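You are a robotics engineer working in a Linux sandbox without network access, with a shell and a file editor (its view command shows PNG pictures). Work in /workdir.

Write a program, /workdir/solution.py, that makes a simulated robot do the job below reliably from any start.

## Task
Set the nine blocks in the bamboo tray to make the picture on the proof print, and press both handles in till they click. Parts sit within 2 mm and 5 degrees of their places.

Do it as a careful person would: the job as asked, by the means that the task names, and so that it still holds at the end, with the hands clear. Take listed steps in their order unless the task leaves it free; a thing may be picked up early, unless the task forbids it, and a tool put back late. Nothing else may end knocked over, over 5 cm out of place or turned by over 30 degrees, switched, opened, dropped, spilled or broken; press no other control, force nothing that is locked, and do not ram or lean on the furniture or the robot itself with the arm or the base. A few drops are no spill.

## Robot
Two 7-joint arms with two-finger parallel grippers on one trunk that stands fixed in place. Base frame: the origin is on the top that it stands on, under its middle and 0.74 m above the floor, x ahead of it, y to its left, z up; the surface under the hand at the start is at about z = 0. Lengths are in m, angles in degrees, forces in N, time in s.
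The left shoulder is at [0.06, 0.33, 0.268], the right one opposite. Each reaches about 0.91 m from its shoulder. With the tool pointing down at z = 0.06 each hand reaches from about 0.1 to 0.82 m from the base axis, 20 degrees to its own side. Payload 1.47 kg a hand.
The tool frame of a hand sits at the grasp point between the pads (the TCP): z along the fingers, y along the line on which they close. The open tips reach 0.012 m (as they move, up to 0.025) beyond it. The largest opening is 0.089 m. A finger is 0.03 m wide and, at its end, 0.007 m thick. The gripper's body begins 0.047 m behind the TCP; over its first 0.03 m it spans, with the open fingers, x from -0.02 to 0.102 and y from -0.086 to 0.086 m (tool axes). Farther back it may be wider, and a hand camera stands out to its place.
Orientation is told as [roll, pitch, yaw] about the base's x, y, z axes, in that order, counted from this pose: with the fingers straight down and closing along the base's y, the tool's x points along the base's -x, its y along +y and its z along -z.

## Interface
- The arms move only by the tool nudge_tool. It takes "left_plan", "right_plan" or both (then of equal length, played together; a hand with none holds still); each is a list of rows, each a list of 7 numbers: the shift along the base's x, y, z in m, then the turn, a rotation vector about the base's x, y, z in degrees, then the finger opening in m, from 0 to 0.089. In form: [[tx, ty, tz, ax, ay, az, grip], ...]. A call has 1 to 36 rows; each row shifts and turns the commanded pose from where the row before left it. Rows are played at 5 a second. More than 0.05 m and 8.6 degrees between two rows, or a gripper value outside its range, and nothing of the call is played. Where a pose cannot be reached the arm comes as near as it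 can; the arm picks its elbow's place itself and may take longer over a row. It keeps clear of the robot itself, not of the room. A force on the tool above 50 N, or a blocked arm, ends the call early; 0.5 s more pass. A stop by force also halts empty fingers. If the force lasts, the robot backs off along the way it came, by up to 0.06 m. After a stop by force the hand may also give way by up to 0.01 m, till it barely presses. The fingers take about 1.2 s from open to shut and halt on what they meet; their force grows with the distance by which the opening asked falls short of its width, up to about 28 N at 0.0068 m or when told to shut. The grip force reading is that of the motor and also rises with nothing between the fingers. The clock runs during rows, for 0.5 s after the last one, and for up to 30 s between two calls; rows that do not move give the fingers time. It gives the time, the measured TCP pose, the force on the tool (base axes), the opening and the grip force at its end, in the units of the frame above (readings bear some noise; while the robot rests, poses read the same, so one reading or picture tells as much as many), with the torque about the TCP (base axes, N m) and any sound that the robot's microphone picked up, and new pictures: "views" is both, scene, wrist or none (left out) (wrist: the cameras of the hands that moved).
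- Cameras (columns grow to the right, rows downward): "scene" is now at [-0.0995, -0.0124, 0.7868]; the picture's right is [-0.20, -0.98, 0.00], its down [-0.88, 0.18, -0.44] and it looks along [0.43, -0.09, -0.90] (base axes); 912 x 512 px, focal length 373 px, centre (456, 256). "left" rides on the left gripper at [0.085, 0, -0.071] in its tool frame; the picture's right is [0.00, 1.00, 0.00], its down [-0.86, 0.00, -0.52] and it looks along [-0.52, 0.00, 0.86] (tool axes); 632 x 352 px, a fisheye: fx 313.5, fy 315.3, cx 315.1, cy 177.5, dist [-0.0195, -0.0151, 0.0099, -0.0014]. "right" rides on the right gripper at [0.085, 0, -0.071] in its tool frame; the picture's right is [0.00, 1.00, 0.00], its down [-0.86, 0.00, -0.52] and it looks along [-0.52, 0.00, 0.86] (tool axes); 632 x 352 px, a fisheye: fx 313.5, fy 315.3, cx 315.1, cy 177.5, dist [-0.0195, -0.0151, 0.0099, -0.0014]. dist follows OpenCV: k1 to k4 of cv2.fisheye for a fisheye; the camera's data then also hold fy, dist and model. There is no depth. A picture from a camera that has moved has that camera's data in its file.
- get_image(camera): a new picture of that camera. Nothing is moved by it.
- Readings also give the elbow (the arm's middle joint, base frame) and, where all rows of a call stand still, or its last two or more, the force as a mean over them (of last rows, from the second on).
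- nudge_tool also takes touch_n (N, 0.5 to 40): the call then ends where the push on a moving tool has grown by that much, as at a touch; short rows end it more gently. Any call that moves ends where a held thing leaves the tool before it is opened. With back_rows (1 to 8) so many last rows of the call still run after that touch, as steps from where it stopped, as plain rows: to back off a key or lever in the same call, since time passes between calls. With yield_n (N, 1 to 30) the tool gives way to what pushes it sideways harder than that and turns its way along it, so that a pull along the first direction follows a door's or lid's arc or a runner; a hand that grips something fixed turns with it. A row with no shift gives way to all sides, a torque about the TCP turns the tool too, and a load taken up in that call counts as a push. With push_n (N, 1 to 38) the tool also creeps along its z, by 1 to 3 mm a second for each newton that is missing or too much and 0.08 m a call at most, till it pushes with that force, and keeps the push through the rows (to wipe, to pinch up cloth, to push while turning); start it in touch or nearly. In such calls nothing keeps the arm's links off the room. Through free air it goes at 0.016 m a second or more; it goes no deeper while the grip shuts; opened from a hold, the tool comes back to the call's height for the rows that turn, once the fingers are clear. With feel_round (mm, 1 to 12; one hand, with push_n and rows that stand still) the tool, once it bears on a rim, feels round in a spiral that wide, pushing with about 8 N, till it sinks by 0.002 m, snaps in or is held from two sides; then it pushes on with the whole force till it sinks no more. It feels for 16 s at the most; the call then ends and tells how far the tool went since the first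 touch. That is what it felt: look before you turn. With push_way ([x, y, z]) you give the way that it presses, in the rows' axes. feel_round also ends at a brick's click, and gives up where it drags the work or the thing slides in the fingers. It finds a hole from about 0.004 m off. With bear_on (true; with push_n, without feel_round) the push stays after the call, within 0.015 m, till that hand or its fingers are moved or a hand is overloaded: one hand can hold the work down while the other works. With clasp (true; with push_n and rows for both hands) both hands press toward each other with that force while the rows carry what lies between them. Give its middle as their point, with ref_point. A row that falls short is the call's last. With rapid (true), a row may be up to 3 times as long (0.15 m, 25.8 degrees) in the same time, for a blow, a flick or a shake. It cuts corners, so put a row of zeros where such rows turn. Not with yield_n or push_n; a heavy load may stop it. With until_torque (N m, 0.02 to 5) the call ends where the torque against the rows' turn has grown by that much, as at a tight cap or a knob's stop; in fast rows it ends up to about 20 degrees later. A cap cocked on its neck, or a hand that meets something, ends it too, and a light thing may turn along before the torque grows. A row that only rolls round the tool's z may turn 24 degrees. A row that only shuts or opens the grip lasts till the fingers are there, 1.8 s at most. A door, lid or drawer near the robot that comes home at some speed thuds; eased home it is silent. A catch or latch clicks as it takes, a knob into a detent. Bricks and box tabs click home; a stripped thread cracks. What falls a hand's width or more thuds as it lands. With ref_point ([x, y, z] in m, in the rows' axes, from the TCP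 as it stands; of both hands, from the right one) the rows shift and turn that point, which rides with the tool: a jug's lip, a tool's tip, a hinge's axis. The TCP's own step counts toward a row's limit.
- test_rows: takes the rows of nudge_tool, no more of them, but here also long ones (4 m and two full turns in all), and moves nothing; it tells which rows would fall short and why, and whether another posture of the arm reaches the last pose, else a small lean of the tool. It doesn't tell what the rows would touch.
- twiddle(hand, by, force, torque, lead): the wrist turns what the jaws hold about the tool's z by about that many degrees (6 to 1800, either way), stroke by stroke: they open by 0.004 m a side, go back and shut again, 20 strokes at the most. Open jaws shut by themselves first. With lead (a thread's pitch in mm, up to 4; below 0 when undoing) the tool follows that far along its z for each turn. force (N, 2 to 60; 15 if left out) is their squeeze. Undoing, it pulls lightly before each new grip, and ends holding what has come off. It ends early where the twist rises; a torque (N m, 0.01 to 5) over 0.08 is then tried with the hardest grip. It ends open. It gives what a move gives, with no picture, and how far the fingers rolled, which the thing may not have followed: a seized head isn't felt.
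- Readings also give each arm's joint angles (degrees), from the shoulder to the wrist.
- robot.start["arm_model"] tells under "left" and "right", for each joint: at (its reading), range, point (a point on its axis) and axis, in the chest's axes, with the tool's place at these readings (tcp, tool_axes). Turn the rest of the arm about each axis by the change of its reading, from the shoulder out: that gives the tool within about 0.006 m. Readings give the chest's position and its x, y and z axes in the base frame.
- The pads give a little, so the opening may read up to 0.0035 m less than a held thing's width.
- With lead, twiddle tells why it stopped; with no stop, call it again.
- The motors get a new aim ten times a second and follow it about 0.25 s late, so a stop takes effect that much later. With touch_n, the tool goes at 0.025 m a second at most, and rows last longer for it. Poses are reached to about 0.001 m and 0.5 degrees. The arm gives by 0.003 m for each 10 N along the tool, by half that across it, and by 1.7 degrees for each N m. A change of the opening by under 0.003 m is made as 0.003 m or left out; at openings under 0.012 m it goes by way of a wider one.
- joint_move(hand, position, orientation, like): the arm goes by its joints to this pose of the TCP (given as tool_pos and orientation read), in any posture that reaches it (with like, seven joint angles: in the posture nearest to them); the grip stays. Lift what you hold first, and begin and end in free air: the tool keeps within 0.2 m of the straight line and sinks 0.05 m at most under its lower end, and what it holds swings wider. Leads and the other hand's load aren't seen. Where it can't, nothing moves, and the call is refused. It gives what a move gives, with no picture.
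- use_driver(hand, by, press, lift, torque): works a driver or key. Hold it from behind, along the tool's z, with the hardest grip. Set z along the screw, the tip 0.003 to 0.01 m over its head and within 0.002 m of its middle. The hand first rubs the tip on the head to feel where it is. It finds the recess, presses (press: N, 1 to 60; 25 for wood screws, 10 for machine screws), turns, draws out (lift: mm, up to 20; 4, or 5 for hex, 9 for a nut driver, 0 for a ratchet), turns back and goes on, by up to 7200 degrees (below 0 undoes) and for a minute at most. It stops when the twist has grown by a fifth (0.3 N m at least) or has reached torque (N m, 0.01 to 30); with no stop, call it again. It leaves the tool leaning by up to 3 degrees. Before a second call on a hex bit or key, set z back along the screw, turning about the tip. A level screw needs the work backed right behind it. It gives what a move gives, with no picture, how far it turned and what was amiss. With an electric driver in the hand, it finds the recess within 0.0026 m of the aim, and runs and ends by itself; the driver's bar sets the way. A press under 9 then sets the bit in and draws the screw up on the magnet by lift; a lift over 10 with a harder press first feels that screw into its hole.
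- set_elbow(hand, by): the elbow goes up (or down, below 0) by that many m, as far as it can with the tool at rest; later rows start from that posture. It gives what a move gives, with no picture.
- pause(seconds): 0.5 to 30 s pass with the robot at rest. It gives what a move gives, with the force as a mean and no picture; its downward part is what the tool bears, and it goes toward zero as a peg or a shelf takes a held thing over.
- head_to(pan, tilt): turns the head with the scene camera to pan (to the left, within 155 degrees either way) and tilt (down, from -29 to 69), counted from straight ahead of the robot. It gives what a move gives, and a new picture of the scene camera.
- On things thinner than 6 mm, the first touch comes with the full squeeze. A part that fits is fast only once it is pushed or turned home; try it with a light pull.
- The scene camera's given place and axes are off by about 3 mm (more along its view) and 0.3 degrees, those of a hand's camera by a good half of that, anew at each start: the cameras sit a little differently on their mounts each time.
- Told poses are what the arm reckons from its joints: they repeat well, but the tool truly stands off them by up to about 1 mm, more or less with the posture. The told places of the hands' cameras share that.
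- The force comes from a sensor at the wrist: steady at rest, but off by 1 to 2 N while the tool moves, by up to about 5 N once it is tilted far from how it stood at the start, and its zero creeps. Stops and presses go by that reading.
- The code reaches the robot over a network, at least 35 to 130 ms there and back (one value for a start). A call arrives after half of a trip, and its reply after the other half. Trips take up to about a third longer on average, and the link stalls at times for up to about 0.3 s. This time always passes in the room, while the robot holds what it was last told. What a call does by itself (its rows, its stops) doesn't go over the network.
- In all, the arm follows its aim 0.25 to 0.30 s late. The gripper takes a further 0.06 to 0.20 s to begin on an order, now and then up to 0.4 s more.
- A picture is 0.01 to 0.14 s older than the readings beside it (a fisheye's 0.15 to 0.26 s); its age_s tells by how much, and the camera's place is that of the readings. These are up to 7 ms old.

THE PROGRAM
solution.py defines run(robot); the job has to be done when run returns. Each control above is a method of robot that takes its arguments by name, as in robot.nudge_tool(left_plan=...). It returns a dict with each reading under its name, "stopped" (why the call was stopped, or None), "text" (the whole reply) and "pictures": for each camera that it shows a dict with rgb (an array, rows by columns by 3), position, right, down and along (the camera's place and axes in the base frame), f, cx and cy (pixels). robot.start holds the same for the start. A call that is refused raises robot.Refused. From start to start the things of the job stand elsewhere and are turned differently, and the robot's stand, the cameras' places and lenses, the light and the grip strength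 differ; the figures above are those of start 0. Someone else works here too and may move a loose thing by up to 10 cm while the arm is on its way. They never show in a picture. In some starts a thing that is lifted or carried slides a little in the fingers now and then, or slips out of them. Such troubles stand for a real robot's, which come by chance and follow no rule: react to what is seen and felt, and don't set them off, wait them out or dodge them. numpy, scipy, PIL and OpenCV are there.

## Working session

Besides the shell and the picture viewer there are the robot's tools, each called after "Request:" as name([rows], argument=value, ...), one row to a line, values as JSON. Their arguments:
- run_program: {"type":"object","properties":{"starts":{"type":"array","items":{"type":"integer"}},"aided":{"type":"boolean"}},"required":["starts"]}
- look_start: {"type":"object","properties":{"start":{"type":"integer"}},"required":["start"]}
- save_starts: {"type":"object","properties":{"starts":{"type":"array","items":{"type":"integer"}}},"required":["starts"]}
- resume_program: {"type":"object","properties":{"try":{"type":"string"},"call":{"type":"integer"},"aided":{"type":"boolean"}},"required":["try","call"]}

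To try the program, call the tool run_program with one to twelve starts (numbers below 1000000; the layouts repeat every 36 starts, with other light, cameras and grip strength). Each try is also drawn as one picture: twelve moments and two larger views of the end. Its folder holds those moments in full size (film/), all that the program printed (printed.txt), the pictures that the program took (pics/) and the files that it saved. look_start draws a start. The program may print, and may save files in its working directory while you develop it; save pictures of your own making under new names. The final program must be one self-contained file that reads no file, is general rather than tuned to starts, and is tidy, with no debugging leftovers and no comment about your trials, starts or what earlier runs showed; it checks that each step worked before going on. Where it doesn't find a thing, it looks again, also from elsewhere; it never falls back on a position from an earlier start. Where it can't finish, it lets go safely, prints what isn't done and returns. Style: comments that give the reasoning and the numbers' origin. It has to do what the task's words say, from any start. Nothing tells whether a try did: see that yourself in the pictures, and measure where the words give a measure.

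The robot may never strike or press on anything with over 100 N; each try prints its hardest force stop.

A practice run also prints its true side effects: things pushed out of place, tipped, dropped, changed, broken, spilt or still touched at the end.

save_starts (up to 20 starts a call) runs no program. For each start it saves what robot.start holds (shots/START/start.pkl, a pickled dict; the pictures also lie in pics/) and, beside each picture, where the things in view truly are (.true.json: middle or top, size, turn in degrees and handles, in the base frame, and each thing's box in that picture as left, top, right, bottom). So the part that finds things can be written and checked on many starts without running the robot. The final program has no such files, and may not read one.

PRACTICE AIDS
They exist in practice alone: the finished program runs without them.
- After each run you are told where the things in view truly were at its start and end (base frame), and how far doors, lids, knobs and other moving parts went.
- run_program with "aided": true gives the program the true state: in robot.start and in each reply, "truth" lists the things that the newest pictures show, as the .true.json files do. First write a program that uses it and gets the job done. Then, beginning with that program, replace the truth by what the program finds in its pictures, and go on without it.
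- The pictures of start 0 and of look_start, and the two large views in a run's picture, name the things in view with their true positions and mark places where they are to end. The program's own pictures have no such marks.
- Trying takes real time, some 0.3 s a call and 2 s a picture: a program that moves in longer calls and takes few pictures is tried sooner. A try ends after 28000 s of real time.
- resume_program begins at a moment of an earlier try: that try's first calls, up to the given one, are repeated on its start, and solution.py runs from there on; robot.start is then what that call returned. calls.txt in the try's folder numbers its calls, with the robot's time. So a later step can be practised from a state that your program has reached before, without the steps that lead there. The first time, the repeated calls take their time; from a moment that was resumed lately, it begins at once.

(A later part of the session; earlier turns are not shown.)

```bash
cd /workdir; cat src/p5_task.py
```

```text
# ------------------------------------------------------------------------------------------
# The job
# ------------------------------------------------------------------------------------------
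# at is the tool in the part's frame as the fingers close, held once the part has turned to fit them.
Grasp = collections.namedtuple('Grasp', 'cost at opening held')
Plan = collections.namedtuple('Plan', 'cost arm grasp')
USUAL_EFFORT = 150           # about what any move to a grasp costs
PASSING, DETOUR = 200, 1000  # the costs of a handover, and of laying a part down in between
TRIES = 8                    # for each part
TIME_LIMIT = 5400            # s; the job takes about 900
NO_POSTURES = np.zeros((0, 7)), np.zeros(0)
LEANS = (0, 12, -12, 24, -24)
# For a handover the two hands, each 30 mm wide, share the bar with 4 mm between them. The one
# that takes a lying handle has a finger between the posts, which are 66 mm apart.
GIVING, TAKING = .015, .019
WHOLE_BAR = .0075            # how far the tips go past the bar's middle in a grasp from its top


def pinch(frame, along, depth, lean, width):
    """The tool for a grasp from the frame's +z side, closing along its y. The tips go past the
    origin by depth, along counts toward the hand's camera, and a leaning tip is raised by as
    much as its corner dips."""
    return (frame @ pose((-along, 0, .0105 * np.sin(np.radians(abs(lean))) - depth))
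            @ turn(Y, lean) @ pose(tip_reach(width) * Z, DOWN))


def bar_pinch(roll, yaw, along, depth, lean=0):
    """Across a handle's bar: from its top (roll 0), from a side or from the pegs' end."""
    return pinch(pose(BAR_AT) @ turn(Y, roll) @ turn(Z, yaw), along, depth, lean, Handle.width)


def block_pinch(frame, along=0, lean=0):
    """The tips are 5 mm over its foot, so that they stay 1 mm over the tray when it is seated."""
    return pinch(frame, along, .001, lean, Block.width)


def block_grasps():
    """Upright, wide open and in the middle where there is room."""
    for yaw, lean, along, opening in itertools.product(range(0, 360, 90), LEANS, (0, .008, -.008), (.060, .053)):
        at = block_pinch(turn(Z, yaw), along, lean)
        yield Grasp(8 * abs(lean) + 5000 * abs(along) + 40 * (opening < .058), at, opening, at)


def handle_grasps():
    """A standing handle is taken round its whole bar. At one that lies the tips stay some 2.5 mm
    over the ground, or higher where the hand has to come in rolled about the bar."""
    standing = [(0, along, lean, WHOLE_BAR, 0) for along in (TAKING, 0) for lean in LEANS]
    lying = [(roll, along, lean, depth, askew) for roll in (90, -90, 180)
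             for along, lean in [(GIVING, 0), (-GIVING, 0)] + [(0, lean) for lean in LEANS]
             for depth, askew in [(.0043, 0), *itertools.product((.0043, .0015), (13, -13))]]
    for (roll, along, lean, depth, askew), yaw, opening in itertools.product(standing + lying, (90, -90), (.030, .021)):
        cost = 8 * (abs(lean) + abs(askew)) + 5000 * (TAKING - abs(along)) + 40 * (opening < .025) + 100 * (depth < .004)
        yield Grasp(cost, bar_pinch(roll + askew, yaw, along, depth, lean), opening, bar_pinch(roll, yaw, along, depth, lean))


BLOCK_GRASPS, HANDLE_GRASPS = (sorted(grasps, key=lambda grasp: grasp.cost) for grasps in (block_grasps(), handle_grasps()))


def taking_grasp(part, in_hand):
    """Where the other hand can take a part from its top that is held from elsewhere, or None."""
    held = inv(in_hand)
    if isinstance(part, Back) and held[2, 2] < 0:
        return block_pinch(squared(held[:3, :3]) @ turn(Z, 90))
    if isinstance(part, Handle) and held[2, 2] > -.5 and abs(held[1, 2]) < .2 and abs(held[1, 3]) > GIVING / 2:
        return bar_pinch(0, 90 * np.sign(held[1, 3]), GIVING + TAKING - abs(held[1, 3]), WHOLE_BAR)
    return None


class Job(Scene):
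    # -- planning -------------------------------------------------------------------------
    def over(self, T, hand, back):
        """The pose from which the hand comes down on T, against the way back."""
        balls = moved_balls(T, hand)
        return shifted(T, back * max(CRUISE - (balls[:, 2] - balls[:, 3]).min(), 0) / back[2])

    def clearance(self, T, hand, back, solids):
        """The least gap round the hand on its last 7 cm to T; at the very end it may touch down."""
        poses = np.array([shifted(T, back * way) for way in (.0015, .005, .01, .02, .035, .05, .07)])
        return solids.gap(moved_balls(poses, hand)).min()

    def access(self, arm, T, hand, back, *touched, gap=FINGER_GAP, alone=True):
        """The postures from which the arm can come down on T, and what each would cost. If it
        works alone, the other arm will be parked by then."""
        if tilt(-T[:3, 2]) < 55:
            room = self.room(arm, alone)
            near = self.clearance(T, hand, back, TABLE + self.parts(*touched))
            wide = self.clearance(T, hand, back, Solids(room.boxes[1:], np.vstack([room.balls, arm.column_balls()])))
            if near > gap and wide > .006:
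                above = self.over(T, hand, back)
                q, cost = arm.approach([above, T], room, hand)
                return q, (cost + 1e5 * max(.004 - near, 0) + 1e4 * max(.025 - wide, 0)
                           + self.shun(arm, T) + self.shun(arm, above))
        return NO_POSTURES

    def grasp_access(self, arm, part, grasp, gap=FINGER_GAP):
        T, hand = part.pose @ grasp.at, arm.hand_balls(grasp.opening)
        # The tips reach 2.5 mm farther as they close, and must not brush over another part then.
        if self.parts(part, self.tray, self.board).gap(moved_balls(T @ pose(.0025 * Z), hand[hand[:, 2] > hand[:, 2].max() - .003])) < gap:
            return NO_POSTURES
        return self.access(arm, T, hand, -T[:3, 2], part, gap=gap)

    def seat_access(self, arm, part, in_hand, seat):
        hand = np.vstack([arm.hand_balls(part.release), moved_balls(in_hand, part.outline)])
        return self.access(arm, self.tray.pose @ seat @ inv(in_hand), hand, Z, part, self.tray, self.board)

    def onward_costs(self, arm, part, in_hand, q):
        """What it will cost to seat the part once it is held like that, from each of the postures."""
        taken, costs = taking_grasp(part, in_hand), [np.full(len(q), DETOUR)]
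        for seat in part.seats:
            if taken is None:
                ends, cost = self.seat_access(arm, part, in_hand, seat)
                costs.append((np.maximum(ways(q, ends, True) - USUAL_EFFORT, 0) + cost).min(1, initial=np.inf))
            else:
                cost = self.seat_access(self.other(arm), part, inv(taken), seat)[1]
                costs.append(np.full(len(q), PASSING + cost.min(initial=np.inf)))
        return np.min(costs, 0)

    def plan(self, part):
        """The best arm and grasp. One that can't seat the part comes last: it only serves to
        lay the part down where there is more room."""
        best = Plan(np.inf, None, None)
        for grasp in HANDLE_GRASPS if part in self.handles else BLOCK_GRASPS:
            for arm in self.arms:
                least = grasp.cost + self.using(arm, part.pose[:3, 3]) + (0 if part.seats else DETOUR)
                if least + USUAL_EFFORT < best.cost:
                    q, cost = self.grasp_access(arm, part, grasp)
                    cost = least + np.maximum(cost + ways(arm.q, q, False)[0], USUAL_EFFORT)
                    if cost.min(initial=np.inf) < best.cost:
                        cost += self.onward_costs(arm, part, inv(grasp.held), q) if part.seats else 0
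                        best = min(best, Plan(cost.min(), arm, grasp), key=lambda plan: plan.cost)
        return best

    # -- touching a part ------------------------------------------------------------------
    def finger_plan(self, part, arms, alone=True):
        """The best way to set the shut fingers on the middle of its top: cost, arm and tool pose."""
        top = apply(part.pose, part.heart) + (BLOCK[2] if part not in self.handles else BAR[0]) * Z
        along = unit(part.pose[:3, 1] * (1, 1, 0))
        frame, options = pose(top, np.c_[np.cross(along, Z), along, Z]), []
        for arm, yaw, lean in itertools.product(arms, range(0, 360, 90), (0, 25, -25)):
            T = pinch(frame @ turn(Z, yaw), 0, 0, lean, 0)
            cost = arm.effort(*self.access(arm, T, arm.hand_balls(0), Z, part, alone=alone))
            options.append((cost + self.using(arm, top) + 20 * abs(lean), arm, T))
        return min(options, key=lambda option: option[0])

    def finger_on(self, part, arms, alone=True):
        """Set the shut fingers on it, lightly. Returns the arm, and how much too early it touched."""
        cost, arm, T = self.finger_plan(part, arms, alone)
        if cost == np.inf:
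            raise Trouble(f'no finger can get at the {part.name}')
        if alone:
            self.park(self.other(arm))
        self.go(arm, self.over(T, arm.hand_balls(0), Z), T)
        self.grip(arm, 0)
        self.line(arm, shifted(T, .009 * Z), .015)
        self.line(arm, shifted(T, -.006 * Z), .001, touch_n=3)
        return arm, arm.tool[2, 3] - T[2, 3]

    def drag_free(self, part):
        """Where no grasp fits, a finger tip draws the part to the nearest place where one does."""
        start, others, options = part.pose, self.parts(part) + MAST, []
        outline = moved_balls(start, part.outline) + (0, 0, .005, 0)     # it may scrape over low edges
        for far, angle in lattice((.003, .02, .045), range(0, 360, 45)):
            way = apply(turn(Z, angle), far * X)
            if min(others.gap(outline + np.r_[share * way, 0]) for share in (.5, 1)) > min(others.gap(outline), 0) - .001:
                part.pose = shifted(start, way)
                options.append((self.plan(part).cost + 2000 * far, way))
        part.pose = start
        cost, way = min(options, key=lambda option: option[0], default=(np.inf, None))
        if cost == np.inf:
            raise Trouble(f'there is no room to take the {part.name}')
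        arm, _ = self.finger_on(part, self.arms)
        self.line(arm, shifted(arm.aim, way - .0005 * Z), .003, touch_n=12)
        part.pose = shifted(start, way)
        self.rise(arm)

    # -- taking a part --------------------------------------------------------------------
    def reach_for(self, part):
        """Go over the part, and down once two pictures on the way show it where it was planned."""
        for tries in range(5):
            if not self.find(part):
                raise Trouble(f'the {part.name} is nowhere to be seen')
            _, arm, grasp = self.plan(part)
            if arm is None:
                if tries % 2:        # after a second look
                    self.drag_free(part)
                part.missing, part.blur = True, np.inf
                continue
            T = part.pose @ grasp.at
            try:
                self.park(self.other(arm))
                self.go(arm, self.over(T, arm.hand_balls(grasp.opening), -T[:3, 2]), T,
                        onward=functools.partial(self.onward_costs, arm, part, inv(grasp.held)))
            except Trouble:
                continue
            self.grip(arm, grasp.opening)
            if self.sees_at(arm, part, grasp):
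                self.line(arm, part.pose @ grasp.at @ pose(-.03 * Z), .012)
                if self.sees_at(arm, part, grasp):
                    return arm, grasp
            self.rise(arm)
        raise Trouble(f'the hands could not get at the {part.name}')

    def sees_at(self, arm, part, grasp):
        planned = part.pose @ grasp.at
        if self.snap(arm) is not part.seen_in:
            self.setbacks.append((arm, planned))
            part.missing = True
            return False
        off, turned = apart(part.pose @ grasp.at, planned)
        return off < .02 and turned < 15 and len(self.grasp_access(arm, part, grasp, 0)[0]) > 0

    def close_on(self, arm, part, grasp):
        T = part.pose @ grasp.at
        self.line(arm, T @ pose(-.022 * Z))
        self.steer(arm, T, .003, touch_n=4)
        if apart(arm.tool, T)[0] > .003:
            self.setbacks.append((arm, T))
            raise Trouble(f'a finger landed on something beside the {part.name}')
        self.squeeze(arm, part)

    def squeeze(self, arm, part):
        """12 mm under its width gives the full grip, and shows at once when it is gone."""
        self.grip(arm, part.width - .012)
        if abs(arm.width - part.width) > .003:
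            self.grip(arm, part.release)
            self.setbacks.append((arm, arm.tool))
            raise Trouble(f'the fingers missed the {part.name}')

    def pick(self, part):
        arm, grasp = self.reach_for(part)
        self.close_on(arm, part, grasp)
        arm.load, part.in_hand = part, inv(grasp.held)
        self.line(arm, arm.aim @ pose(-.015 * Z), .005)
        self.rise(arm)
        return arm

    def fit_load(self, arm, *views):
        part = arm.load
        T, support = part.fit_held(part.pose, views, self.screens(part), arm.tool)
        if support < .4:
            raise Trouble(f'the {part.name} is not seen in the fingers')
        part.pose, part.in_hand = T, inv(arm.tool) @ T

    def meeting(self, giver, taken):
        """The giver's pose for a handover: the hands point toward each other, each from its own
        side, and as steeply down as their two grasps allow."""
        held, best = inv(giver.load.in_hand), (np.inf, None)
        across = unit(held[:3, 2] - taken[:3, 2])
        side = unit(np.cross(across, held[:3, 1]))
        frame = pose(R=[side, across, np.cross(side, across)])
        hands = [(arm, at, arm.hand_balls(), self.room(arm, True)) for arm, at in ((giver, held), (self.other(giver), taken))]
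        for x, y, yaw, roll in lattice((.26, .32, .38), (-.1, 0, .1), (-25, 0, 25), range(0, 360, 45)):
            H = flat(x, y, 0, yaw + 90 + 90 * giver.outward) @ turn(Y, roll) @ frame
            H = shifted(H, (CRUISE + .005 - min(self.lowest(arm, H @ at) for arm, at, _, _ in hands)) * Z)
            cost = 3000 * H[2, 3] + 20 * max(tilt(-(H @ at)[:3, 2]) for _, at, _, _ in hands)
            for arm, at, hand, room in hands:
                if cost + USUAL_EFFORT < best[0]:
                    T = H @ at
                    cost += arm.effort(*arm.approach([T @ pose(-.07 * Z), T], room, hand)) + self.shun(arm, T)
                    cost += 1e4 * max(.04 - self.clearance(T, hand, -T[:3, 2], room), 0)
                else:
                    cost = np.inf
            best = min(best, (cost, H @ held), key=lambda option: option[0])
        if best[1] is None:
            raise Trouble('there is no room for a handover')
        return best[1]

    def hand_over(self, giver):
        """A lying handle is taken from its side, a face-down block from its back, and with that
        grasp it can't be set down the right way up. So the other hand takes it by its top."""
        taker, part = self.other(giver), giver.load
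        taken, opening = taking_grasp(part, part.in_hand), part.width + .016
        T = self.meeting(giver, taken)
        self.go(giver, T, T @ pose(-.07 * Z))
        self.go(taker, part.pose @ taken @ pose(-.07 * Z), part.pose @ taken)
        self.grip(taker, opening)
        self.fit_load(giver, self.snap(taker))
        taken = taking_grasp(part, part.in_hand)
        if taken is None:
            raise Trouble(f'the {part.name} has shifted in the fingers')
        self.close_on(taker, part, Grasp(0, taken, opening, taken))
        giver.unload()
        taker.load, part.in_hand = part, inv(taken)
        self.grip(giver, opening)
        self.park(giver)
        return taker

    # -- setting it down ------------------------------------------------------------------
    def touch_down(self, arm, T, below):
        """Come down on T, in steps that take out the tool's offset, and on till it touches."""
        for height in (.007, .0045, .002):
            self.steer(arm, shifted(T, height * Z), .004, touch_n=6)
        self.steer(arm, shifted(T, -below * Z), .001, touch_n=3)

    def free_place(self, arm):
        """The tool's pose with the load 5 mm over a free part of the board, lying the way up
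        that it is nearest to."""
        part, options = arm.load, []
        upright = squared(DOWN @ part.in_hand[:3, :3])
        outline = apply(upright, part.outline[:, :3])
        # Wider by 25 mm all round, to leave room for the fingers when it is taken up again.
        spread = dots(outline + .025 * np.sign(outline) * (1, 1, 0))
        for x, y, yaw in lattice(np.arange(-.57, -.05, .06), (-.05, 0, .05), range(0, 360, 60)):
            place = self.board.pose @ flat(x, y, BOARD_TOP - HOLDER_TOP - outline[:, 2].min() + .005, yaw)
            T = place @ upright @ inv(part.in_hand)
            hand = np.vstack([arm.hand_balls(part.release), moved_balls(inv(T) @ place, spread)])
            options.append((arm.effort(*self.access(arm, T, hand, Z, part)) + 1000 * abs(place[1, 3]), T))
        cost, T = min(options, key=lambda option: option[0])
        if cost == np.inf:
            raise Trouble(f'there is no room to lay the {part.name} down')
        return T

    def set_aside(self, arm):
        """Lay the load down in a free place, or else where the hand is."""
        for _ in range(3):
            with contextlib.suppress(Trouble):
                self.park(self.other(arm))
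                T = self.free_place(arm)
                self.go(arm, self.over(T, arm.hand_balls(), Z), T)
                break
        self.line(arm, shifted(arm.aim, -self.lowest(arm) * Z), .003, touch_n=3)
        self.grip(arm, arm.unload().release)

    def view_of_tray(self, arm):
        view = self.snap(arm)
        if view is not self.tray.seen_in:
            raise Trouble('the tray is not where it was')
        return view

    def sight_block(self, arm, height):
        """One picture of both block and tray, so that the camera's own errors drop out. The
        block's height over the tray tells how far along the line of sight it is."""
        block, view = arm.load, self.view_of_tray(arm)
        self.fit_load(arm, view)
        seen = apply(inv(self.tray.pose) @ block.pose, block.outline[:, :3])[:, 2].min()
        block.pose = pose(view.at_height(block.pose[:3, 3], block.pose[2, 3] + height - seen), block.pose[:3, :3])
        block.in_hand = inv(arm.tool) @ block.pose

    def bring_viewer(self, arm):
        """The hand's own camera looks along the bar; the other hand's is to look across it."""
        handle = arm.load
        points = apply(handle.pose, lattice([0], (-.052, -.04, .04, .052), (-.02, 0, .02)))
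        for distance, angles in ((.20, (0, 20, -20)), (.24, (0, 25, -25, 50, -50))):
            ways = [(handle.pose @ turn(Z, side + angle) @ turn(Y, lean))[:3, 2]
                    for side in (0, 180) for angle in angles for lean in (42, 52)]
            if self.aim_camera(points, distance, ways):
                break

    def both_views(self, arm):
        """Each picture is tied to the tray that it shows, so that the two arms' errors drop out."""
        side = self.snap(self.other(arm))
        tray, usable = self.tray.pose, side is self.tray.seen_in and not self.parked(self.other(arm))
        own = self.view_of_tray(arm)
        return [side.changed(pose=self.tray.pose @ inv(tray) @ side.pose), own] if usable else [own]

    def sight_handle(self, arm):
        views = self.both_views(arm)
        self.fit_load(arm, views[0])
        self.fit_load(arm, *views)

    def drops_in(self, arm, seat):
        """The pegs have 0.25 mm of play, but chamfered ends. Between fingers that are 2.5 mm
        loose on each side the handle can't topple, and finds the holes by its own weight."""
        in_hand, held, handle = arm.load.in_hand, arm.load.pose, arm.unload()
        self.grip(arm, handle.width + .005)
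        views, others = self.both_views(arm), self.screens(handle)
        dropped = self.tray.pose @ pose((PEG_LENGTH - LOOSE_DEPTH) * Z) @ seat
        if handle.support_at(dropped, views, others) > .8 * handle.support_at(held, views, others):
            handle.pose = dropped
            return True
        self.squeeze(arm, handle)
        arm.load, handle.in_hand, handle.missing = handle, in_hand, False
        return False

    def seat(self, arm):
        part = arm.load
        costs = [arm.effort(*self.seat_access(arm, part, part.in_hand, seat)) for seat in part.seats]
        if min(costs) == np.inf:
            raise Trouble(f'the {part.name} cannot be seated from this grasp')
        seat = part.seats[np.argmin(costs)]
        T = self.tray.pose @ seat @ inv(part.in_hand)
        self.go(arm, self.over(T, arm.hand_balls(), Z), T)
        view = self.view_of_tray(arm)
        if isinstance(part, Block):
            self.fit_load(arm, view)
        # It is first set on the rim, on purpose: that tells the tool's height when it is not in.
        on_rim = pose(part.depth * Z) @ seat
        T = self.tray.pose @ on_rim @ inv(part.in_hand) @ pose(.0025 * Y)
        self.line(arm, shifted(T, .012 * Z), .01, touch_n=6)
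        self.touch_down(arm, T, .007)
        rim = arm.tool[2, 3]
        if isinstance(part, Handle):
            self.bring_viewer(arm)
        # Should two tries at the sighted place fail, the next ones feel round it.
        for beside in .0007 * np.array([0 * X, 0 * X, X, -X, Y, -Y]):
            if isinstance(part, Block):
                self.sight_block(arm, arm.tool[2, 3] - rim)
            else:
                self.sight_handle(arm)
            self.report(arm, part, difference(part.pose, self.tray.pose @ on_rim), 0)
            T = self.tray.pose @ on_rim @ inv(part.in_hand) @ pose(beside)
            self.line(arm, shifted(arm.aim, (rim + .005 - arm.tool[2, 3]) * Z))
            self.touch_down(arm, T, part.depth + .003)
            sunk = arm.tool[2, 3] < rim - .6 * part.depth or isinstance(part, Handle) and self.drops_in(arm, seat)
            if sunk:
                break
            if arm.tool[2, 3] > rim + .6 * part.depth:       # it has slid down between the fingers
                rim = arm.tool[2, 3]
        if arm.load:
            arm.unload()
        self.grip(arm, part.release)
        self.line(arm, shifted(arm.aim, .03 * Z), .006)
        if not sunk:
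            raise Trouble(f'the {part.name} does not go in')
        return seat

    def report(self, *a):
        pass

    def hold_tray(self, arm, seat):
        """Where a handle juts out over the board's edge, pressing it would tip the tray. A finger
        that just touches a block at the far end prevents that."""
        if abs((inv(self.board.pose) @ self.tray.pose @ seat)[1, 3]) > BOARD[1]:
            far = [self.tiles[row, 0 if seat[0, 3] > 0 else 2] for row in range(3)]
            with contextlib.suppress(Trouble):
                self.finger_on(min(far, key=lambda block: self.finger_plan(block, [arm], False)[0]), [arm], False)

    def press_home(self, arm, handle, seat):
        """Press on the bar's middle with the shut fingers, harder each time, till it clicks. A
        light touch first tells by its height that the pegs are in their holes."""
        top = self.tray.pose @ seat @ pose(BAR_AT + BAR[2] * Z)
        T = min((pinch(top @ turn(Z, yaw), 0, 0, 0, 0) for yaw in (90, -90)), key=lambda T: apart(T, arm.tool)[1])
        self.line(arm, shifted(T, .02 * Z), opening=0)
        self.grip(arm, 0)
        self.line(arm, shifted(T, -.005 * Z), .002, touch_n=3)
        if abs(arm.tool[2, 3] - T[2, 3]) < .004:
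            self.hold_tray(self.other(arm), seat)
            clicks = self.clicks
            for force in (20, 30, 40):
                # The arm gives by 3 mm for each 10 N.
                self.line(arm, shifted(T, -(.006 + .0003 * force) * Z), .001, touch_n=force)
                if self.clicks > clicks:
                    return self.line(arm, shifted(T, .005 * Z), .002)
        raise Trouble(f'the {handle.name} does not click')

    def place(self, part):
        arm = self.pick(part)
        if taking_grasp(part, part.in_hand) is not None:
            arm = self.hand_over(arm)
        seat = self.seat(arm)
        if isinstance(part, Handle):
            self.press_home(arm, part, seat)
        else:
            view = self.view_of_tray(arm)
            if not part.shows_at(self.tray.pose @ seat, view, self.screens(part)):
                raise Trouble(f'the {part.name} is not seen in its pocket')
        self.note_seat(part, seat)
        self.rise(arm)

    def turn_over(self):
        """Which block it is, and how it is turned, shows once it lies face up."""
        try:
            self.set_aside(self.hand_over(self.pick(self.back)))
            self.back.missing = True
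        finally:
            for block in self.blocks:
                if block.missing and self.back.pose is not None:
                    block.pose = self.back.pose

    def note_seat(self, part, seat):
        part.seat, part.missing = seat, seat is None
        part.pose = part.pose if seat is None else self.tray.pose @ seat
        self.tray.cargo = [box for thing in self.things if thing.seat is not None
                           for box in thing.solids(.0015, thing.seat).boxes]

    # -- the whole job --------------------------------------------------------------------
    def free_hands(self):
        for arm in sorted(self.arms, key=lambda arm: arm.load is not None):
            with contextlib.suppress(Slip):
                if arm.load:
                    self.set_aside(arm)
            if arm.width > arm.opening + .003:
                self.grip(arm, min(arm.width + .006, OPEN))
            self.rise(arm)

    def next_part(self, todo, failures):
        """From right to left, so that the arms change over once; awkward parts wait for more room."""
        if not self.back.missing and failures[self.back] < TRIES:
            return self.back
        ready = sorted((part for part in todo if not part.missing), key=lambda part: (failures[part], part.pose[1, 3]))
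        cost = functools.cache(lambda part: self.plan(part).cost)
        return next((part for part in ready if cost(part) < 550), None) or min(
            ready, key=lambda part: min(cost(part), 3 * DETOUR) + DETOUR * failures[part], default=todo[0])

    def set_all(self, parts):
        failures, sought = collections.Counter(), set()
        while todo := [part for part in parts if part.seat is None and failures[part] < TRIES]:
            if self.time > TIME_LIMIT:
                return
            # What is missing may lie in the way of the rest, so it is looked for first.
            sought |= {part for part in todo if part not in sought and not self.find(part)}
            if not (self.find(self.tray) or self.find(self.tray)):
                raise Trouble('the tray is nowhere to be seen')
            part = self.next_part(todo, failures)
            try:
                if part is self.back:
                    sought.clear()
                    failures[part] += 1
                    self.turn_over()
                else:
                    failures[part] += 4 if part.missing else 1
                    self.place(part)
            except (Trouble, Slip):
                self.free_hands()

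    def inspect(self):
        """A block is to be done again if none of four views shows it in its pocket, or if it
        stands proud: on a rim its top is at least 2.5 mm higher, where the finger tips touch it."""
        doubtful = seated = [block for block in self.blocks if block.seat is not None]
        for _ in range(4):
            if doubtful and self.find(self.tray):
                view = self.look_at(np.vstack([apply(block.pose, block.outline[::9, :3]) for block in doubtful]), .27)
                if view and view is self.tray.seen_in:
                    doubtful = [block for block in doubtful if not block.shows_at(block.pose, view, self.screens(block))]
        if seated and not doubtful:
            # One hand feels them all, as the two arms' errors differ.
            arm = min(self.arms, key=lambda arm: sum(min(self.finger_plan(block, [arm])[0], DETOUR) for block in seated))
            proud = {}
            for block in seated:
                with contextlib.suppress(Trouble):
                    proud[block] = self.finger_on(block, [arm])[1]
            self.rise(arm)
            self.report(None, None, None, proud)
            doubtful = [block for block in proud if proud[block] > np.median(list(proud.values())) + .0017]
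        for block in doubtful:
            self.note_seat(block, None)

    def left_over(self, parts):
        return [part.name for part in parts if part.seat is None]

    def do(self):
        self.read_print()
        self.survey()
        if not self.find(self.board):
            raise Trouble('the board is nowhere to be seen')
        for _ in range(3):
            self.set_all(self.blocks)
            self.inspect()
            if not self.left_over(self.blocks):
                self.set_all(self.handles)
                self.inspect()
                if not self.left_over(self.blocks + self.handles):
                    return
        raise Trouble('not in place: ' + ', '.join(self.left_over(self.blocks + self.handles)))


def run(robot):
    job = Job(robot)
    try:
        job.do()
        print('Done: the nine blocks make the picture, and both handles have clicked home.')
    except Trouble as trouble:
        print(f'Not done: {trouble}.')
    with contextlib.suppress(Trouble):
        job.free_hands()
        for arm in job.arms:
            job.park(arm)
```

```bash
cd /workdir; cat src/p4_scene.py src/p3_motion.py
```

```text
# ------------------------------------------------------------------------------------------
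# Keeping track of what lies where
# ------------------------------------------------------------------------------------------
MOUNT = pose(CAMERA_AT, CAMERA_AXES)
TABLE = Solids([(pose((0, 0, -.5)), np.array([2, 2, .5]))])
# The floors of pockets and holes, the ribs between the pockets, and the rims.
TRAY_SUPPORTS = [(pose((x, y, top - .005)), np.array([dx, dy, .005])) for x, y, top, dx, dy in (
    (0, 0, -POCKET_DEPTH, .09, .09), (0, 0, -LOOSE_DEPTH, .12, .09), *(box for s in (-1, 1) for box in (
        (s * PITCH / 2, 0, 0, .0045, .09), (0, s * PITCH / 2, 0, .09, .0045), (0, s * .091, 0, .12, .0055),
        (s * .0925, 0, 0, .007, .09), (s * HOLE_X, 0, 0, .013, .028))))]
PARKED = np.array([.27, .36, .40])       # of the left hand: high, and over its own side
# Patches of the table that together take in all that the hands can reach, from right to left.
PATCHES = [(.30, -.33), (.45, -.45), (.08, -.17), (.33, -.05), (.30, .22), (.08, .15), (.42, .36)]
MORE_PATCHES = [(.15, -.52), (.52, -.20), (.15, 0), (.50, .10), (.15, .45), (-.05, -.17), (-.05, .17)]


class Scene(Mover):
    def __init__(self, robot):
        super().__init__(robot)
        self.print, self.tray, self.board = Print(), make_tray(), make_board()
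        self.tiles, self.handles, self.back = {}, [Handle(1), Handle(2)], Back()
        self.table = lattice((0, .45), (-.47, .47))      # what the hands start over is surely free
        self.walls, self.setbacks, self.chance = Solids(), [], np.random.default_rng(0)
        pictures = robot.start['pictures']
        self.gains = {arm: white_balance(pictures[arm.side]['rgb']) for arm in self.arms}
        self.offsets = {arm: mount_error(View(pictures[arm.side]), arm.tool) for arm in self.arms}
        self.views = {}
        for arm in self.arms:
            self.take_in(arm, pictures[arm.side])

    @property
    def blocks(self):
        return [self.tiles[place] for place in sorted(self.tiles)]

    @property
    def things(self):
        return [self.print, self.tray, self.board, *self.blocks, *self.handles, self.back]

    # -- what is in the way ---------------------------------------------------------------
    def parts(self, *but):
        return sum((thing.solids() for thing in self.things if thing.pose is not None and thing not in but), Solids())

    def screens(self, but=None):
        """What may hide a thing. The tray is taken smaller, so that it doesn't hide what touches
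        it; what hides the tray from within is its own cargo."""
        return sum((thing.solids(-.004 * (thing is self.tray)) for thing in self.things if not thing.missing
                    and thing not in (but, self.board) and (thing.seat is None or but is not self.tray)), Solids())

    def supports(self, but=None):
        """What things rest on, drawn in by the error of its place, and clear of the pegs' holes."""
        boxes = []
        if not self.board.missing:
            holder, board = self.board.solids().boxes
            boxes += [(holder[0], HOLDER - (.003, .026, 0)), (holder[0] @ pose(-PEG_LENGTH * Z), HOLDER),
                      (board[0], BOARD - (.003, .003, 0))]
        if not self.tray.missing:
            boxes += moved_boxes(self.tray.pose, TRAY_SUPPORTS)
            boxes += [(block.pose, BLOCK - (.003, .003, 0)) for block in self.blocks
                      if block.seat is not None and block is not but]
        return TABLE + Solids(boxes)

    def room(self, arm, other_parked=False):
        """All that stands higher than the parts, the other arm included."""
        other = self.other(arm)
        room = TABLE + self.walls + MAST + Solids(balls=other.column_balls())
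        if self.print.pose is not None:
            room += self.print.solids(.005)
        if other_parked and not self.parked(other):
            return room + Solids(balls=[*PARKED * (1, other.outward, 1) + .14 * Z, .13])
        return room + other.solids() + (other.load.solids() if other.load else Solids())

    def own_screens(self, arm, T):
        """The parts of the robot that can block a camera's sight, with its tool at T."""
        linkage = finger_balls(arm.width)
        return MAST + Solids(moved_boxes(T, [(at, half + .002) for at, half in finger_boxes(arm.width)]), np.vstack(
            [moved_balls(T, linkage[linkage[:, 3] > 0]), self.left.column_balls(), self.right.column_balls()]))

    # -- pictures -------------------------------------------------------------------------
    def snap(self, arm):
        """A picture from where the hand is. It is up to 0.26 s old, hence the pause."""
        self.call('pause', seconds=.5)
        return self.take_in(arm, self.robot.get_image(camera=arm.side)['pictures'][arm.side])

    def take_in(self, arm, picture):
        view = self.views[arm] = View(picture, self.gains[arm], self.offsets[arm], self.own_screens(arm, arm.tool)
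                                      + self.other(arm).solids() + Solids(balls=arm.arm_balls(arm.q)[0][0]))
        self.study(view)
        if view.eye[2] > .25:
            self.note_walls(view)
        return view

    def study(self, view):
        """Check all that should be in the picture, and search it for all that is missing."""
        top = functools.cache(lambda: TopView(view, .022, self.print.solids() if not self.print.missing else Solids()))
        for thing in (self.print, self.tray, self.board):
            if not self.follow(thing, view):
                self.choose(thing, view, thing.guesses(view, top()), .008)
        if self.board.missing:       # the parts' distance is told by what they lie on
            return
        lost = [block for block in self.blocks if not self.follow(block, view)]
        patches = painted_patches(view, top(), self.back, self.supports()) if lost else []
        for block, guesses in block_guesses(view, patches, lost).items():
            self.choose(block, view, guesses, .005)
        wanted = any(block.missing for block in lost) or self.back.in_hand is not None
        if not (wanted and self.follow(self.back, view)):
            self.back.pose, self.back.missing = None, True
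            self.choose(self.back, view, self.back.guesses(view, patches) if wanted else [], .005)
        for handle in [handle for handle in self.handles if not self.follow(handle, view)]:
            self.choose(handle, view, handle.guesses(view, top()), .005)

    def follow(self, thing, view):
        """Fit a thing anew where it was; False if it has to be searched for."""
        if thing.seat is not None:
            thing.pose = self.tray.pose @ thing.seat
        if thing.seat is not None or thing.in_hand is not None:
            return True
        if thing.pose is None:
            return False
        if view.pixel(thing.pose[:3, 3]) > FAR or not view.frames(apply(thing.pose, thing.outline[:, :3])).any():
            return not thing.missing
        T, quality, shown = thing.check(thing.pose, view, self.screens(thing), self.supports(), .004)
        if quality > thing.sure:
            self.accept(thing, T, view)
        elif thing in (self.print, self.board):      # they are kept clear of till they show elsewhere
            return shown < .4
        elif shown > .4 if thing is self.tray else shown > .8 and view.blur(T[:3, 3]) < SHARP:
            thing.missing = True
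        return not thing.missing

    def choose(self, thing, view, guesses, reach):
        """Take the best of the guesses, if it is good and no part like it is known to be there."""
        rivals = self.blocks if thing is self.back else self.handles if thing in self.handles else []
        taken = view.project(np.reshape([apply(other.pose, other.heart) for other in rivals
                                         if other is not thing and not other.missing], (-1, 3)))

        def free(point):
            return (np.linalg.norm(taken - view.project(point), axis=1) * view.pixel(point) > .01).all()

        found = [thing.check(T, view, self.screens(thing), self.supports(), reach) for T in guesses]
        found = [(quality, T) for T, quality, shown in found if quality > thing.sure + .05 and shown > .25
                 and (view.pixel(T[:3, 3]) < FAR or thing is self.print) and free(apply(T, thing.heart))]
        if found:
            self.accept(thing, max(found, key=lambda entry: entry[0])[1], view)

    def accept(self, thing, T, view):
        """Take the pose over, unless it only repeats one from a much nearer view."""
        if thing is self.tray:
            # It looks the same both ways round: keep to one, at first the one that has the
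            # picture's top away from the robot.
            upward = X if thing.pose is None else thing.pose[:3, 1]
            T = T if T[:3, 1] @ upward >= 0 else T @ turn(Z, 180)
        if thing is self.board:
            T = levelled(T, HOLDER_TOP)
        blur = view.pixel(T[:3, 3]) if thing in (self.print, self.tray, self.board) else view.blur(T[:3, 3])
        if blur < max(1.3 * thing.blur, .0009) or apart(T, thing.pose)[0] > 7 * blur:
            thing.pose, thing.blur = T, blur
        thing.missing, thing.seen_in = False, view

    def cut_tiles(self, view):
        """Learn each block's looks from its tile, where that is seen whole."""
        T, quality, _ = self.print.check(self.print.pose, view, Solids(), None, .004)
        for row, column in set(itertools.product(range(3), repeat=2)) - set(self.tiles):
            points = apply(T, face_points(48, TILE / 2) + ((column - 1) * TILE, (1 - row) * TILE, 0))
            if quality > self.print.sure and view.sees(points.reshape(-1, 3)).all():
                self.tiles[row, column] = Block(row, column, view.sample(points))

    def note_walls(self, view):
        """Walls stand at the table's edges. So the arms keep over what has been seen to be
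        table, within its nearest straight bounds to the right, ahead and to the left."""
        top = TopView(view, 0, self.screens())
        wood = (np.linalg.norm(chroma(blurred(top.rgb, 1)) - WOOD, axis=-1) < .08) & (top.seen > 0)
        wood = cv2.erode(np.uint8(wood), np.ones((5, 5)), borderValue=0) > 0
        self.table = cv2.convexHull(np.float32(np.vstack([self.table, top.points[wood][:, :2]])))[:, 0]
        self.walls = Solids()
        for side in (-90, 0, 90):
            ways = [flat(.25, .3 * np.sign(side), 0, side + angle) for angle in range(-15, 16)]
            extents = [((self.table - way[:2, 3]) @ way[:2, 0]).max() for way in ways]
            self.walls += Solids([(ways[np.argmin(extents)] @ pose((min(extents) + .5) * X), np.array([.5, 2, 2]))])

    # -- getting about --------------------------------------------------------------------
    def shun(self, arm, T):
        """A cost for poses like those at which something went wrong before."""
        gaps = np.reshape([apart(T, where) for which, where in self.setbacks if which is arm], (-1, 2))
        return 400 * np.exp(-((gaps / (.03, 14)) ** 2).sum(1)).sum()

    def lowest(self, arm, T=None):
        balls = moved_balls(arm.tool if T is None else T, arm.hand_balls())
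        return (balls[:, 2] - balls[:, 3]).min()

    def rise(self, arm):
        """Draw the hand back, the way that its fingers point, till it is clear of the other
        hand and over all the parts."""
        other = self.other(arm)
        beside = other.solids() + (other.load.solids() if other.load else Solids())
        if beside.gap(moved_balls(arm.tool, arm.hand_balls())) < ARM_GAP:
            self.line(arm, arm.aim @ pose(-.07 * Z), .01, touch_n=15)
        back = -arm.aim[:3, 2] if tilt(-arm.aim[:3, 2]) < 40 else Z
        if self.lowest(arm) < CRUISE - .005:
            self.line(arm, shifted(arm.aim, back * (CRUISE - self.lowest(arm)) / back[2]), .012)

    def go(self, arm, *poses, onward=lambda q: 0):
        """Bring the tool to the first pose, in a posture from which it can go on to the others.
        onward gives what postures will cost after that."""
        self.rise(arm)
        try:
            for tries_left in (2, 1, 0):
                room = self.room(arm)
                q, cost = arm.approach(poses, room, arm.hand_balls())
                if not len(q):
                    raise Trouble(f'the {arm.side} arm has no posture for it')
                route = arm.route(q, cost + onward(q) + self.chance.uniform(0, 150 * (2 - tries_left), len(q)), room)
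                if len(route) == 2 and np.abs(route[1] - route[0]).max() < 15:
                    self.line(arm, poses[0])
                    break
                try:
                    self.swing(arm, route)
                    break
                except Trouble:
                    if not tries_left:
                        raise
            if apart(arm.tool, poses[0])[0] > .005:
                raise Trouble(f'the {arm.side} arm fell short')
        except Trouble:
            self.setbacks.append((arm, poses[0]))
            raise

    def parked(self, arm):
        return np.linalg.norm(arm.tool[:3, 3] - PARKED * (1, arm.outward, 1)) < .02

    def park(self, arm):
        place = PARKED * (1, arm.outward, 1)
        if not self.parked(arm):
            self.rise(arm)
            room, hand = self.room(arm), arm.hand_balls()
            self.go(arm, min((flat(*place, yaw) @ pose(R=DOWN) for yaw in range(0, 360, 45)),
                             key=lambda T: arm.effort(*arm.postures(T, room, hand)) + self.shun(arm, T)))

    def using(self, arm, point):
        """The cost of working there with this arm: the other one has to be parked, and a reach
        far across to its side is cramped."""
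        return 80 * (not self.parked(self.other(arm))) + 800 * max(-arm.outward * point[1] - .05, 0)

    def aim_camera(self, points, distance, ways):
        """Bring a free hand to where its camera sees the points from one of the ways, and return
        its arm; None if there is no such place."""
        middle, options = points.mean(0), []
        for arm in [arm for arm in self.arms if not arm.load]:
            other = self.other(arm)
            room, hand = self.room(arm, not other.load), arm.hand_balls()
            screens = self.print.solids(-.005) if not self.print.missing else Solids()
            screens += other.solids() if other.load else Solids()
            for way, roll in itertools.product(ways, range(0, 360, 45)):
                right = unit(np.cross(Y, way))
                # Aimed 8 degrees low, as the fingers fill the picture's lower part.
                camera = pose(middle + distance * way, np.c_[right, np.cross(right, way), -way])
                camera = camera @ turn(Z, roll) @ turn(X, -8)
                T = camera @ inv(MOUNT)
                if tilt(-T[:3, 2]) < 65 and room.gap(moved_balls(T, hand)) > .02 and self.lowest(arm, T) > CRUISE:
                    seen = self.views[arm].changed(pose=camera, blocked=self.own_screens(arm, T)).sees(points, screens)
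< truncated lines 260-261 >
...                         + self.shun(arm, T) + self.using(arm, middle), arm, T))
        for cost, arm, T in sorted(options, key=lambda option: option[0])[:12:4]:
            if cost < np.inf:
                try:
                    if not self.other(arm).load:
                        self.park(self.other(arm))
                    self.go(arm, T)
                except Trouble:
                    continue
                return arm
        return None

    def look_at(self, points, distance, ways=None):
        """Straight from above the lamps glare off the blocks, so a view leans by 22 degrees."""
        ways = ways or [apply(turn(Z, angle + self.chance.uniform(0, 60)) @ turn(Y, 22), Z) for angle in range(0, 360, 60)]
        arm = self.aim_camera(points, distance, ways)
        return arm and self.snap(arm)

    def look_over(self, x, y, distance=.33):
        return self.look_at(lattice(*[(-.07, 0, .07)] * 2, [.02]) + (x, y, 0), distance)

    def read_print(self):
        """Find the print and learn its tiles. The hands first go up to where they pass over it."""
        for arm in self.arms:
            self.line(arm, shifted(arm.tool, (.38 - arm.tool[2, 3]) * Z), .04)
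        for angle, arm in itertools.product((0, 40, -80), self.arms):
            if self.print.missing:
                self.line(arm, pose(arm.aim[:3, 3], turn(Z, angle)[:3, :3] @ arm.aim[:3, :3]))
                self.snap(arm)
        for lean in (0, 15, -15, 0):
            if self.print.pose is not None and len(self.tiles) < 9:
                points = [((column - 1 + dx) * TILE, (1 - row + dy) * TILE, .002) for dx, dy in lattice(*[(-.6, .6)] * 2)
                          for row, column in set(itertools.product(range(3), repeat=2)) - set(self.tiles)]
                view = self.look_at(apply(self.print.pose, points), .34, [(self.print.pose @ turn(Y, lean))[:3, 2]])
                if view:
                    self.cut_tiles(view)
        if len(self.tiles) < 9:
            raise Trouble('the proof print could not be read')

    def survey(self):
        for x, y in PATCHES:
            self.look_over(x, y)

    def find(self, thing):
        """Look where it was, from far enough to take in 10 cm all round; then everywhere."""
        places = PATCHES + MORE_PATCHES
        if thing.pose is not None:
            last = thing.pose[:2, 3]
            places = [last, last] + sorted(places, key=lambda place: np.linalg.norm(place - last))
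        for place in places:
            if thing.missing and (self.back.missing or thing not in self.blocks):
                self.look_over(*place, .3)
        return not thing.missing
# ------------------------------------------------------------------------------------------
# Moving the arms
# ------------------------------------------------------------------------------------------
OPEN = .089
CEILING_OF_PARTS = .068      # a handle that is seated in the tray, the tallest part, ends at 0.064
CRUISE = .085                # the lowest point of hand and load at the ends of a long move
ARM_GAP, FINGER_GAP = .010, .0015      # kept round the ball outlines, and at the tips in a grasp
JOINT_WEIGHTS = np.array([1, 1, .7, .7, .4, .4, .3])     # about how far each joint moves things


def ways(a, b, loaded):
    """The cost of going from each of the postures a to each of b. To bend the wrist the other
    way tips the hand by some 45 degrees, from where a load that slips falls badly."""
    a, b = np.atleast_2d(a, b)
    return cdist(a * JOINT_WEIGHTS, b * JOINT_WEIGHTS) + (350 if loaded else 40) * (a[:, 5:6] * b[:, 5] < 0)


class Trouble(Exception):
    """A step didn't work out; the caller looks again and tries anew."""


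class Slip(Exception):
    """The load has left the fingers, so whatever was being done with it is over."""


class Arm(Kinematics):
    def __init__(self, side, start):
        super().__init__(side, start)
        self.side, self.outward = side, np.sign(self.shoulder[1])
        self.opening, self.load = OPEN, None         # the opening asked, and the part held
        self.read(start)
        self.aim = self.tool
        self.waypoints = self.spread_postures()

    def read(self, reply):
        angles = Rotation.from_euler('xyz', reply[self.side + '_orientation'], degrees=True)
        self.tool = pose(reply[self.side + '_tool_pos'], angles.as_matrix() @ DOWN)
        self.q = np.array(reply[self.side + '_joint angles'])
        self.width = reply[self.side + '_grip_width']
        self.force = np.array(reply[self.side + '_ft_force'])
        if self.load:
            self.load.pose = self.tool @ self.load.in_hand

    def unload(self):
        part, self.load = self.load, None
        part.in_hand, part.blur = None, np.inf
        return part

    def spread_postures(self, count=500):
        """Postures with the hand pointing about down over the work area, to route through."""
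        rng, found = np.random.default_rng(0), []
        while len(found) < count:
            place = rng.uniform((.1, -.2, .12), (.5, .55, rng.choice((.16, .42)))) * (1, self.outward, 1)
            q = self.solve(varied(flat(*place, rng.uniform(0, 360)) @ pose(R=DOWN),
                                  np.r_[0, 0, 0, rng.normal(0, .15, 3)]), 12)
            q = q[self.slack(q) > 10]
            found += list(rng.permutation(q)[:2])
        return np.array(found)

    def hand_balls(self, width=None):
        """Gripper and load in the tool's frame; with a width, the bare gripper at that opening."""
        balls = [BODY_BALLS, finger_balls(self.width if width is None else width)]
        if self.load and width is None:
            balls.append(moved_balls(self.load.in_hand, self.load.outline))
        return np.vstack(balls)

    def solids(self, q=None, width=None):
        """The whole arm as an obstacle."""
        links, tool = self.arm_balls(self.q if q is None else q)
        tool = self.tool if q is None else tool[0]
        hand = self.hand_balls(width)
        return Solids(moved_boxes(tool, finger_boxes(self.width if width is None else width)),
                      np.vstack([links[0], moved_balls(tool, hand[hand[:, 3] > 0])]))

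    def own_gap(self, links, hand):
        """Distance of the wrist and the hand from this arm's own column and upper arm."""
        outer = np.concatenate([links[:, -len(LINK_BALLS[-1]):], hand[:, hand[0, :, 3] > 0]], 1)
        upper = links[:, :len(LINK_BALLS[0]) + len(LINK_BALLS[1])]
        between = np.linalg.norm(outer[:, :, None, :3] - upper[:, None, :, :3], axis=-1)
        return np.minimum((between - outer[:, :, None, 3] - upper[:, None, :, 3]).min((1, 2)),
                          Solids(balls=self.column_balls()).gap(np.concatenate([outer, hand], 1)))

    def links_gap(self, links, hand, solids):
        """How far the links keep from the solids, from the arm itself and over all the parts."""
        return np.min([solids.gap(links), self.own_gap(links, hand),
                       (links[..., 2] - links[..., 3]).min(1) - CEILING_OF_PARTS], 0)

    def postures(self, T, solids, hand):
        """The postures that reach T with the links clear, and how awkward each one is."""
        q = self.solve(T, 4)
        q = q[self.slack(q) > 5]
        if not len(q):
            return q, np.zeros(0)
        gap = self.links_gap(self.arm_balls(q)[0], np.broadcast_to(moved_balls(T, hand), (len(q), *hand.shape)), solids)
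        # The controller shifts the elbow a little during rows: so room to spare counts, and
        # so does distance from the joint limits, a stretched elbow and a straight wrist.
        room = np.min([self.slack(q), q[:, 3] - 20, np.abs(q[:, 5]) - 10], 0)
        cost = 3 * np.maximum(25 - room, 0) + 2000 * np.maximum(.05 - gap, 0)
        return q[gap > ARM_GAP], cost[gap > ARM_GAP]

    def approach(self, poses, solids, hand):
        """Like postures, for the first pose, if the arm can go on from it to the others."""
        q, cost = self.postures(poses[-1], solids, hand)
        for T in poses[-2::-1]:
            if not len(q):
                break
            before, own = self.postures(T, solids, hand)
            jump = cdist(before, q, 'chebyshev')
            onward = np.where(jump < 25, cost, np.inf).min(1, initial=np.inf)
            q, cost = before[onward < np.inf], np.maximum(own, onward)[onward < np.inf]
        return q, cost

    def effort(self, q, cost):
        """The cost of the best of some postures, with the way there."""
        return np.min(cost + ways(self.q, q, self.load), initial=np.inf)

    def route(self, goals, cost, solids):
        """Postures from here to the best goal, joined by clear straight lines in joint space.
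        Lines are checked only once they lie on the shortest route."""
        hand = self.hand_balls()

        def spare(q):
            links, tool = self.arm_balls(q)
            balls = moved_balls(tool, hand)
            lowest = (balls[..., 2] - balls[..., 3]).min(1)
            gap = np.minimum(self.links_gap(links, balls, solids), solids.gap(balls))
            return np.minimum(gap - ARM_GAP, lowest - CEILING_OF_PARTS), lowest

        best = np.argsort(cost + ways(self.q, goals, self.load)[0])
        best = best[np.unique(np.round(goals[best] / 25), axis=0, return_index=True)[1]]
        nodes = np.vstack([self.q, goals[best], self.waypoints])
        room, lowest = spare(nodes)
        ends = np.arange(1, 1 + len(best))
        # Each stop costs a little, and with a load a high one costs more: what slips falls less far.
        toll = 10 + (600 * np.maximum(lowest - .12, 0) if self.load else 0 * lowest)
        length = ways(nodes, nodes, self.load) + toll[:, None]
        length[:, 1 + len(best):][:, room[1 + len(best):] < 0] = np.inf
        clear = set()
        for _ in range(150):
            far, before = dijkstra(length, indices=0, return_predecessors=True)
            path = [ends[np.argmin(far[ends] + cost[best])]]
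            if far[path[0]] == np.inf:
                break
            while path[0]:
                path.insert(0, before[path[0]])
            for a, b in zip(path, path[1:]):
                if (a, b) not in clear:
                    steps = int(np.abs((nodes[b] - nodes[a]) * JOINT_WEIGHTS).sum() / 2.5) + 2
                    room_on_line, height = spare(np.linspace(nodes[a], nodes[b], steps))
                    too_high = self.load and height.max() > max(lowest[a], lowest[b]) + .06
                    # An end that is already tight may be left, or reached, by a line no tighter.
                    if too_high or room_on_line.min() < min(0, room[a], room[b]) - .001:
                        length[a, b] = np.inf
                        break
                    clear.add((a, b))
            else:
                return nodes[path]
        raise Trouble(f'no clear way for the {self.side} arm')


class Mover:
    """The robot's calls, with the readings kept."""

    def __init__(self, robot):
        self.robot = robot
        self.arms = self.left, self.right = Arm('left', robot.start), Arm('right', robot.start)
        self.clicks, self.time = 0, 0.

    def other(self, arm):
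        return self.right if arm is self.left else self.left

    def call(self, control, **arguments):
        try:
            reply = getattr(self.robot, control)(**arguments)
        except self.robot.Refused as refusal:
            raise Trouble(f'{control} was refused: {refusal}')
        for arm in self.arms:
            arm.read(reply)
            # Rows count from the commanded pose; after a stop that is no longer where they led.
            off, turned = apart(arm.aim, arm.tool)
            if reply['stopped'] or off > .003 or turned > 2:
                arm.aim = arm.tool
        self.time = reply['time']
        self.clicks += len(re.findall('heard:.*(snap|click)', reply['text']))
        for arm in self.arms:
            if arm.load and (arm.width < arm.load.width - .005 or 'held thing left' in str(reply['stopped'])):
                part = arm.unload()
                part.missing = True
                raise Slip(f'the {part.name} slipped out of the fingers')
        return reply

    def swing(self, arm, route):
        """Follow a route. joint_move picks its own way, so it is given short pieces, and none
        that tips a load by the 30 degrees that it refuses. A refused piece is played as rows."""
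        for a, b in zip(route, route[1:]):
            pointing = arm.links(np.linspace(a, b, 21))[-1][:, :3, 2]
            tipping = 20 * np.degrees(np.linalg.norm(np.diff(pointing, axis=0), axis=1).max()) if arm.load else 0
            stops = np.linspace(a, b, int(max(np.abs((b - a) * JOINT_WEIGHTS).max() / 35, tipping / 26)) + 2)
            for since, q in zip(stops, stops[1:]):
                path = arm.links(np.linspace(since, q, 31)[1:])[-1]
                angles = Rotation.from_matrix(path[-1, :3, :3] @ DOWN).as_euler('xyz', degrees=True)
                try:
                    reply = self.call('joint_move', hand=arm.side, position=path[-1, :3, 3].tolist(),
                                      orientation=angles.tolist(), like=q.tolist())
                except Trouble:
                    reply = self.play(arm, path)
                if reply['stopped'] or apart(arm.tool, path[-1])[0] > .005:
                    raise Trouble(f'the {arm.side} arm stopped on its way: {reply["stopped"]}')
                arm.aim = path[-1]
                if np.abs(arm.q - q).max() > 30:
                    raise Trouble(f'the {arm.side} arm came out in another posture')

    def play(self, arm, poses, **options):
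        """One row to each of the poses. Rows are played to 0.1 mm, so they are rounded here,
        and each makes up for the rounding of the one before."""
        rows = []
        for T in poses:
            d = difference(arm.aim, T)
            shift, spin = np.round(d[:3], 4), np.round(np.degrees(d[3:]), 1)
            arm.aim = varied(arm.aim, np.r_[shift, np.radians(spin)])
            rows.append([*shift.tolist(), *spin.tolist(), arm.opening])
        return self.call('nudge_tool', **{arm.side + '_plan': rows}, **options)

    def line(self, arm, T, step=.02, opening=None, **options):
        """Move the tool straight to T, in rows of about that step."""
        arm.opening = arm.opening if opening is None else opening
        way, turned = apart(arm.aim, T)
        shares = np.linspace(0, 1, min(int(max(way / step, turned / 6)), 35) + 2)[1:]
        return self.play(arm, [varied(arm.aim, s * difference(arm.aim, T)) for s in shares], **options)

    def grip(self, arm, opening):
        return self.line(arm, arm.aim, opening=opening)

    def steer(self, arm, T, step=.02, **options):
        """Like line, but make up for how far the tool stands off its aim, some 0.5 mm. That
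        stays the same for as long as the joints keep turning the same way."""
        return self.line(arm, varied(T, difference(arm.tool, arm.aim)), step, **options)
```

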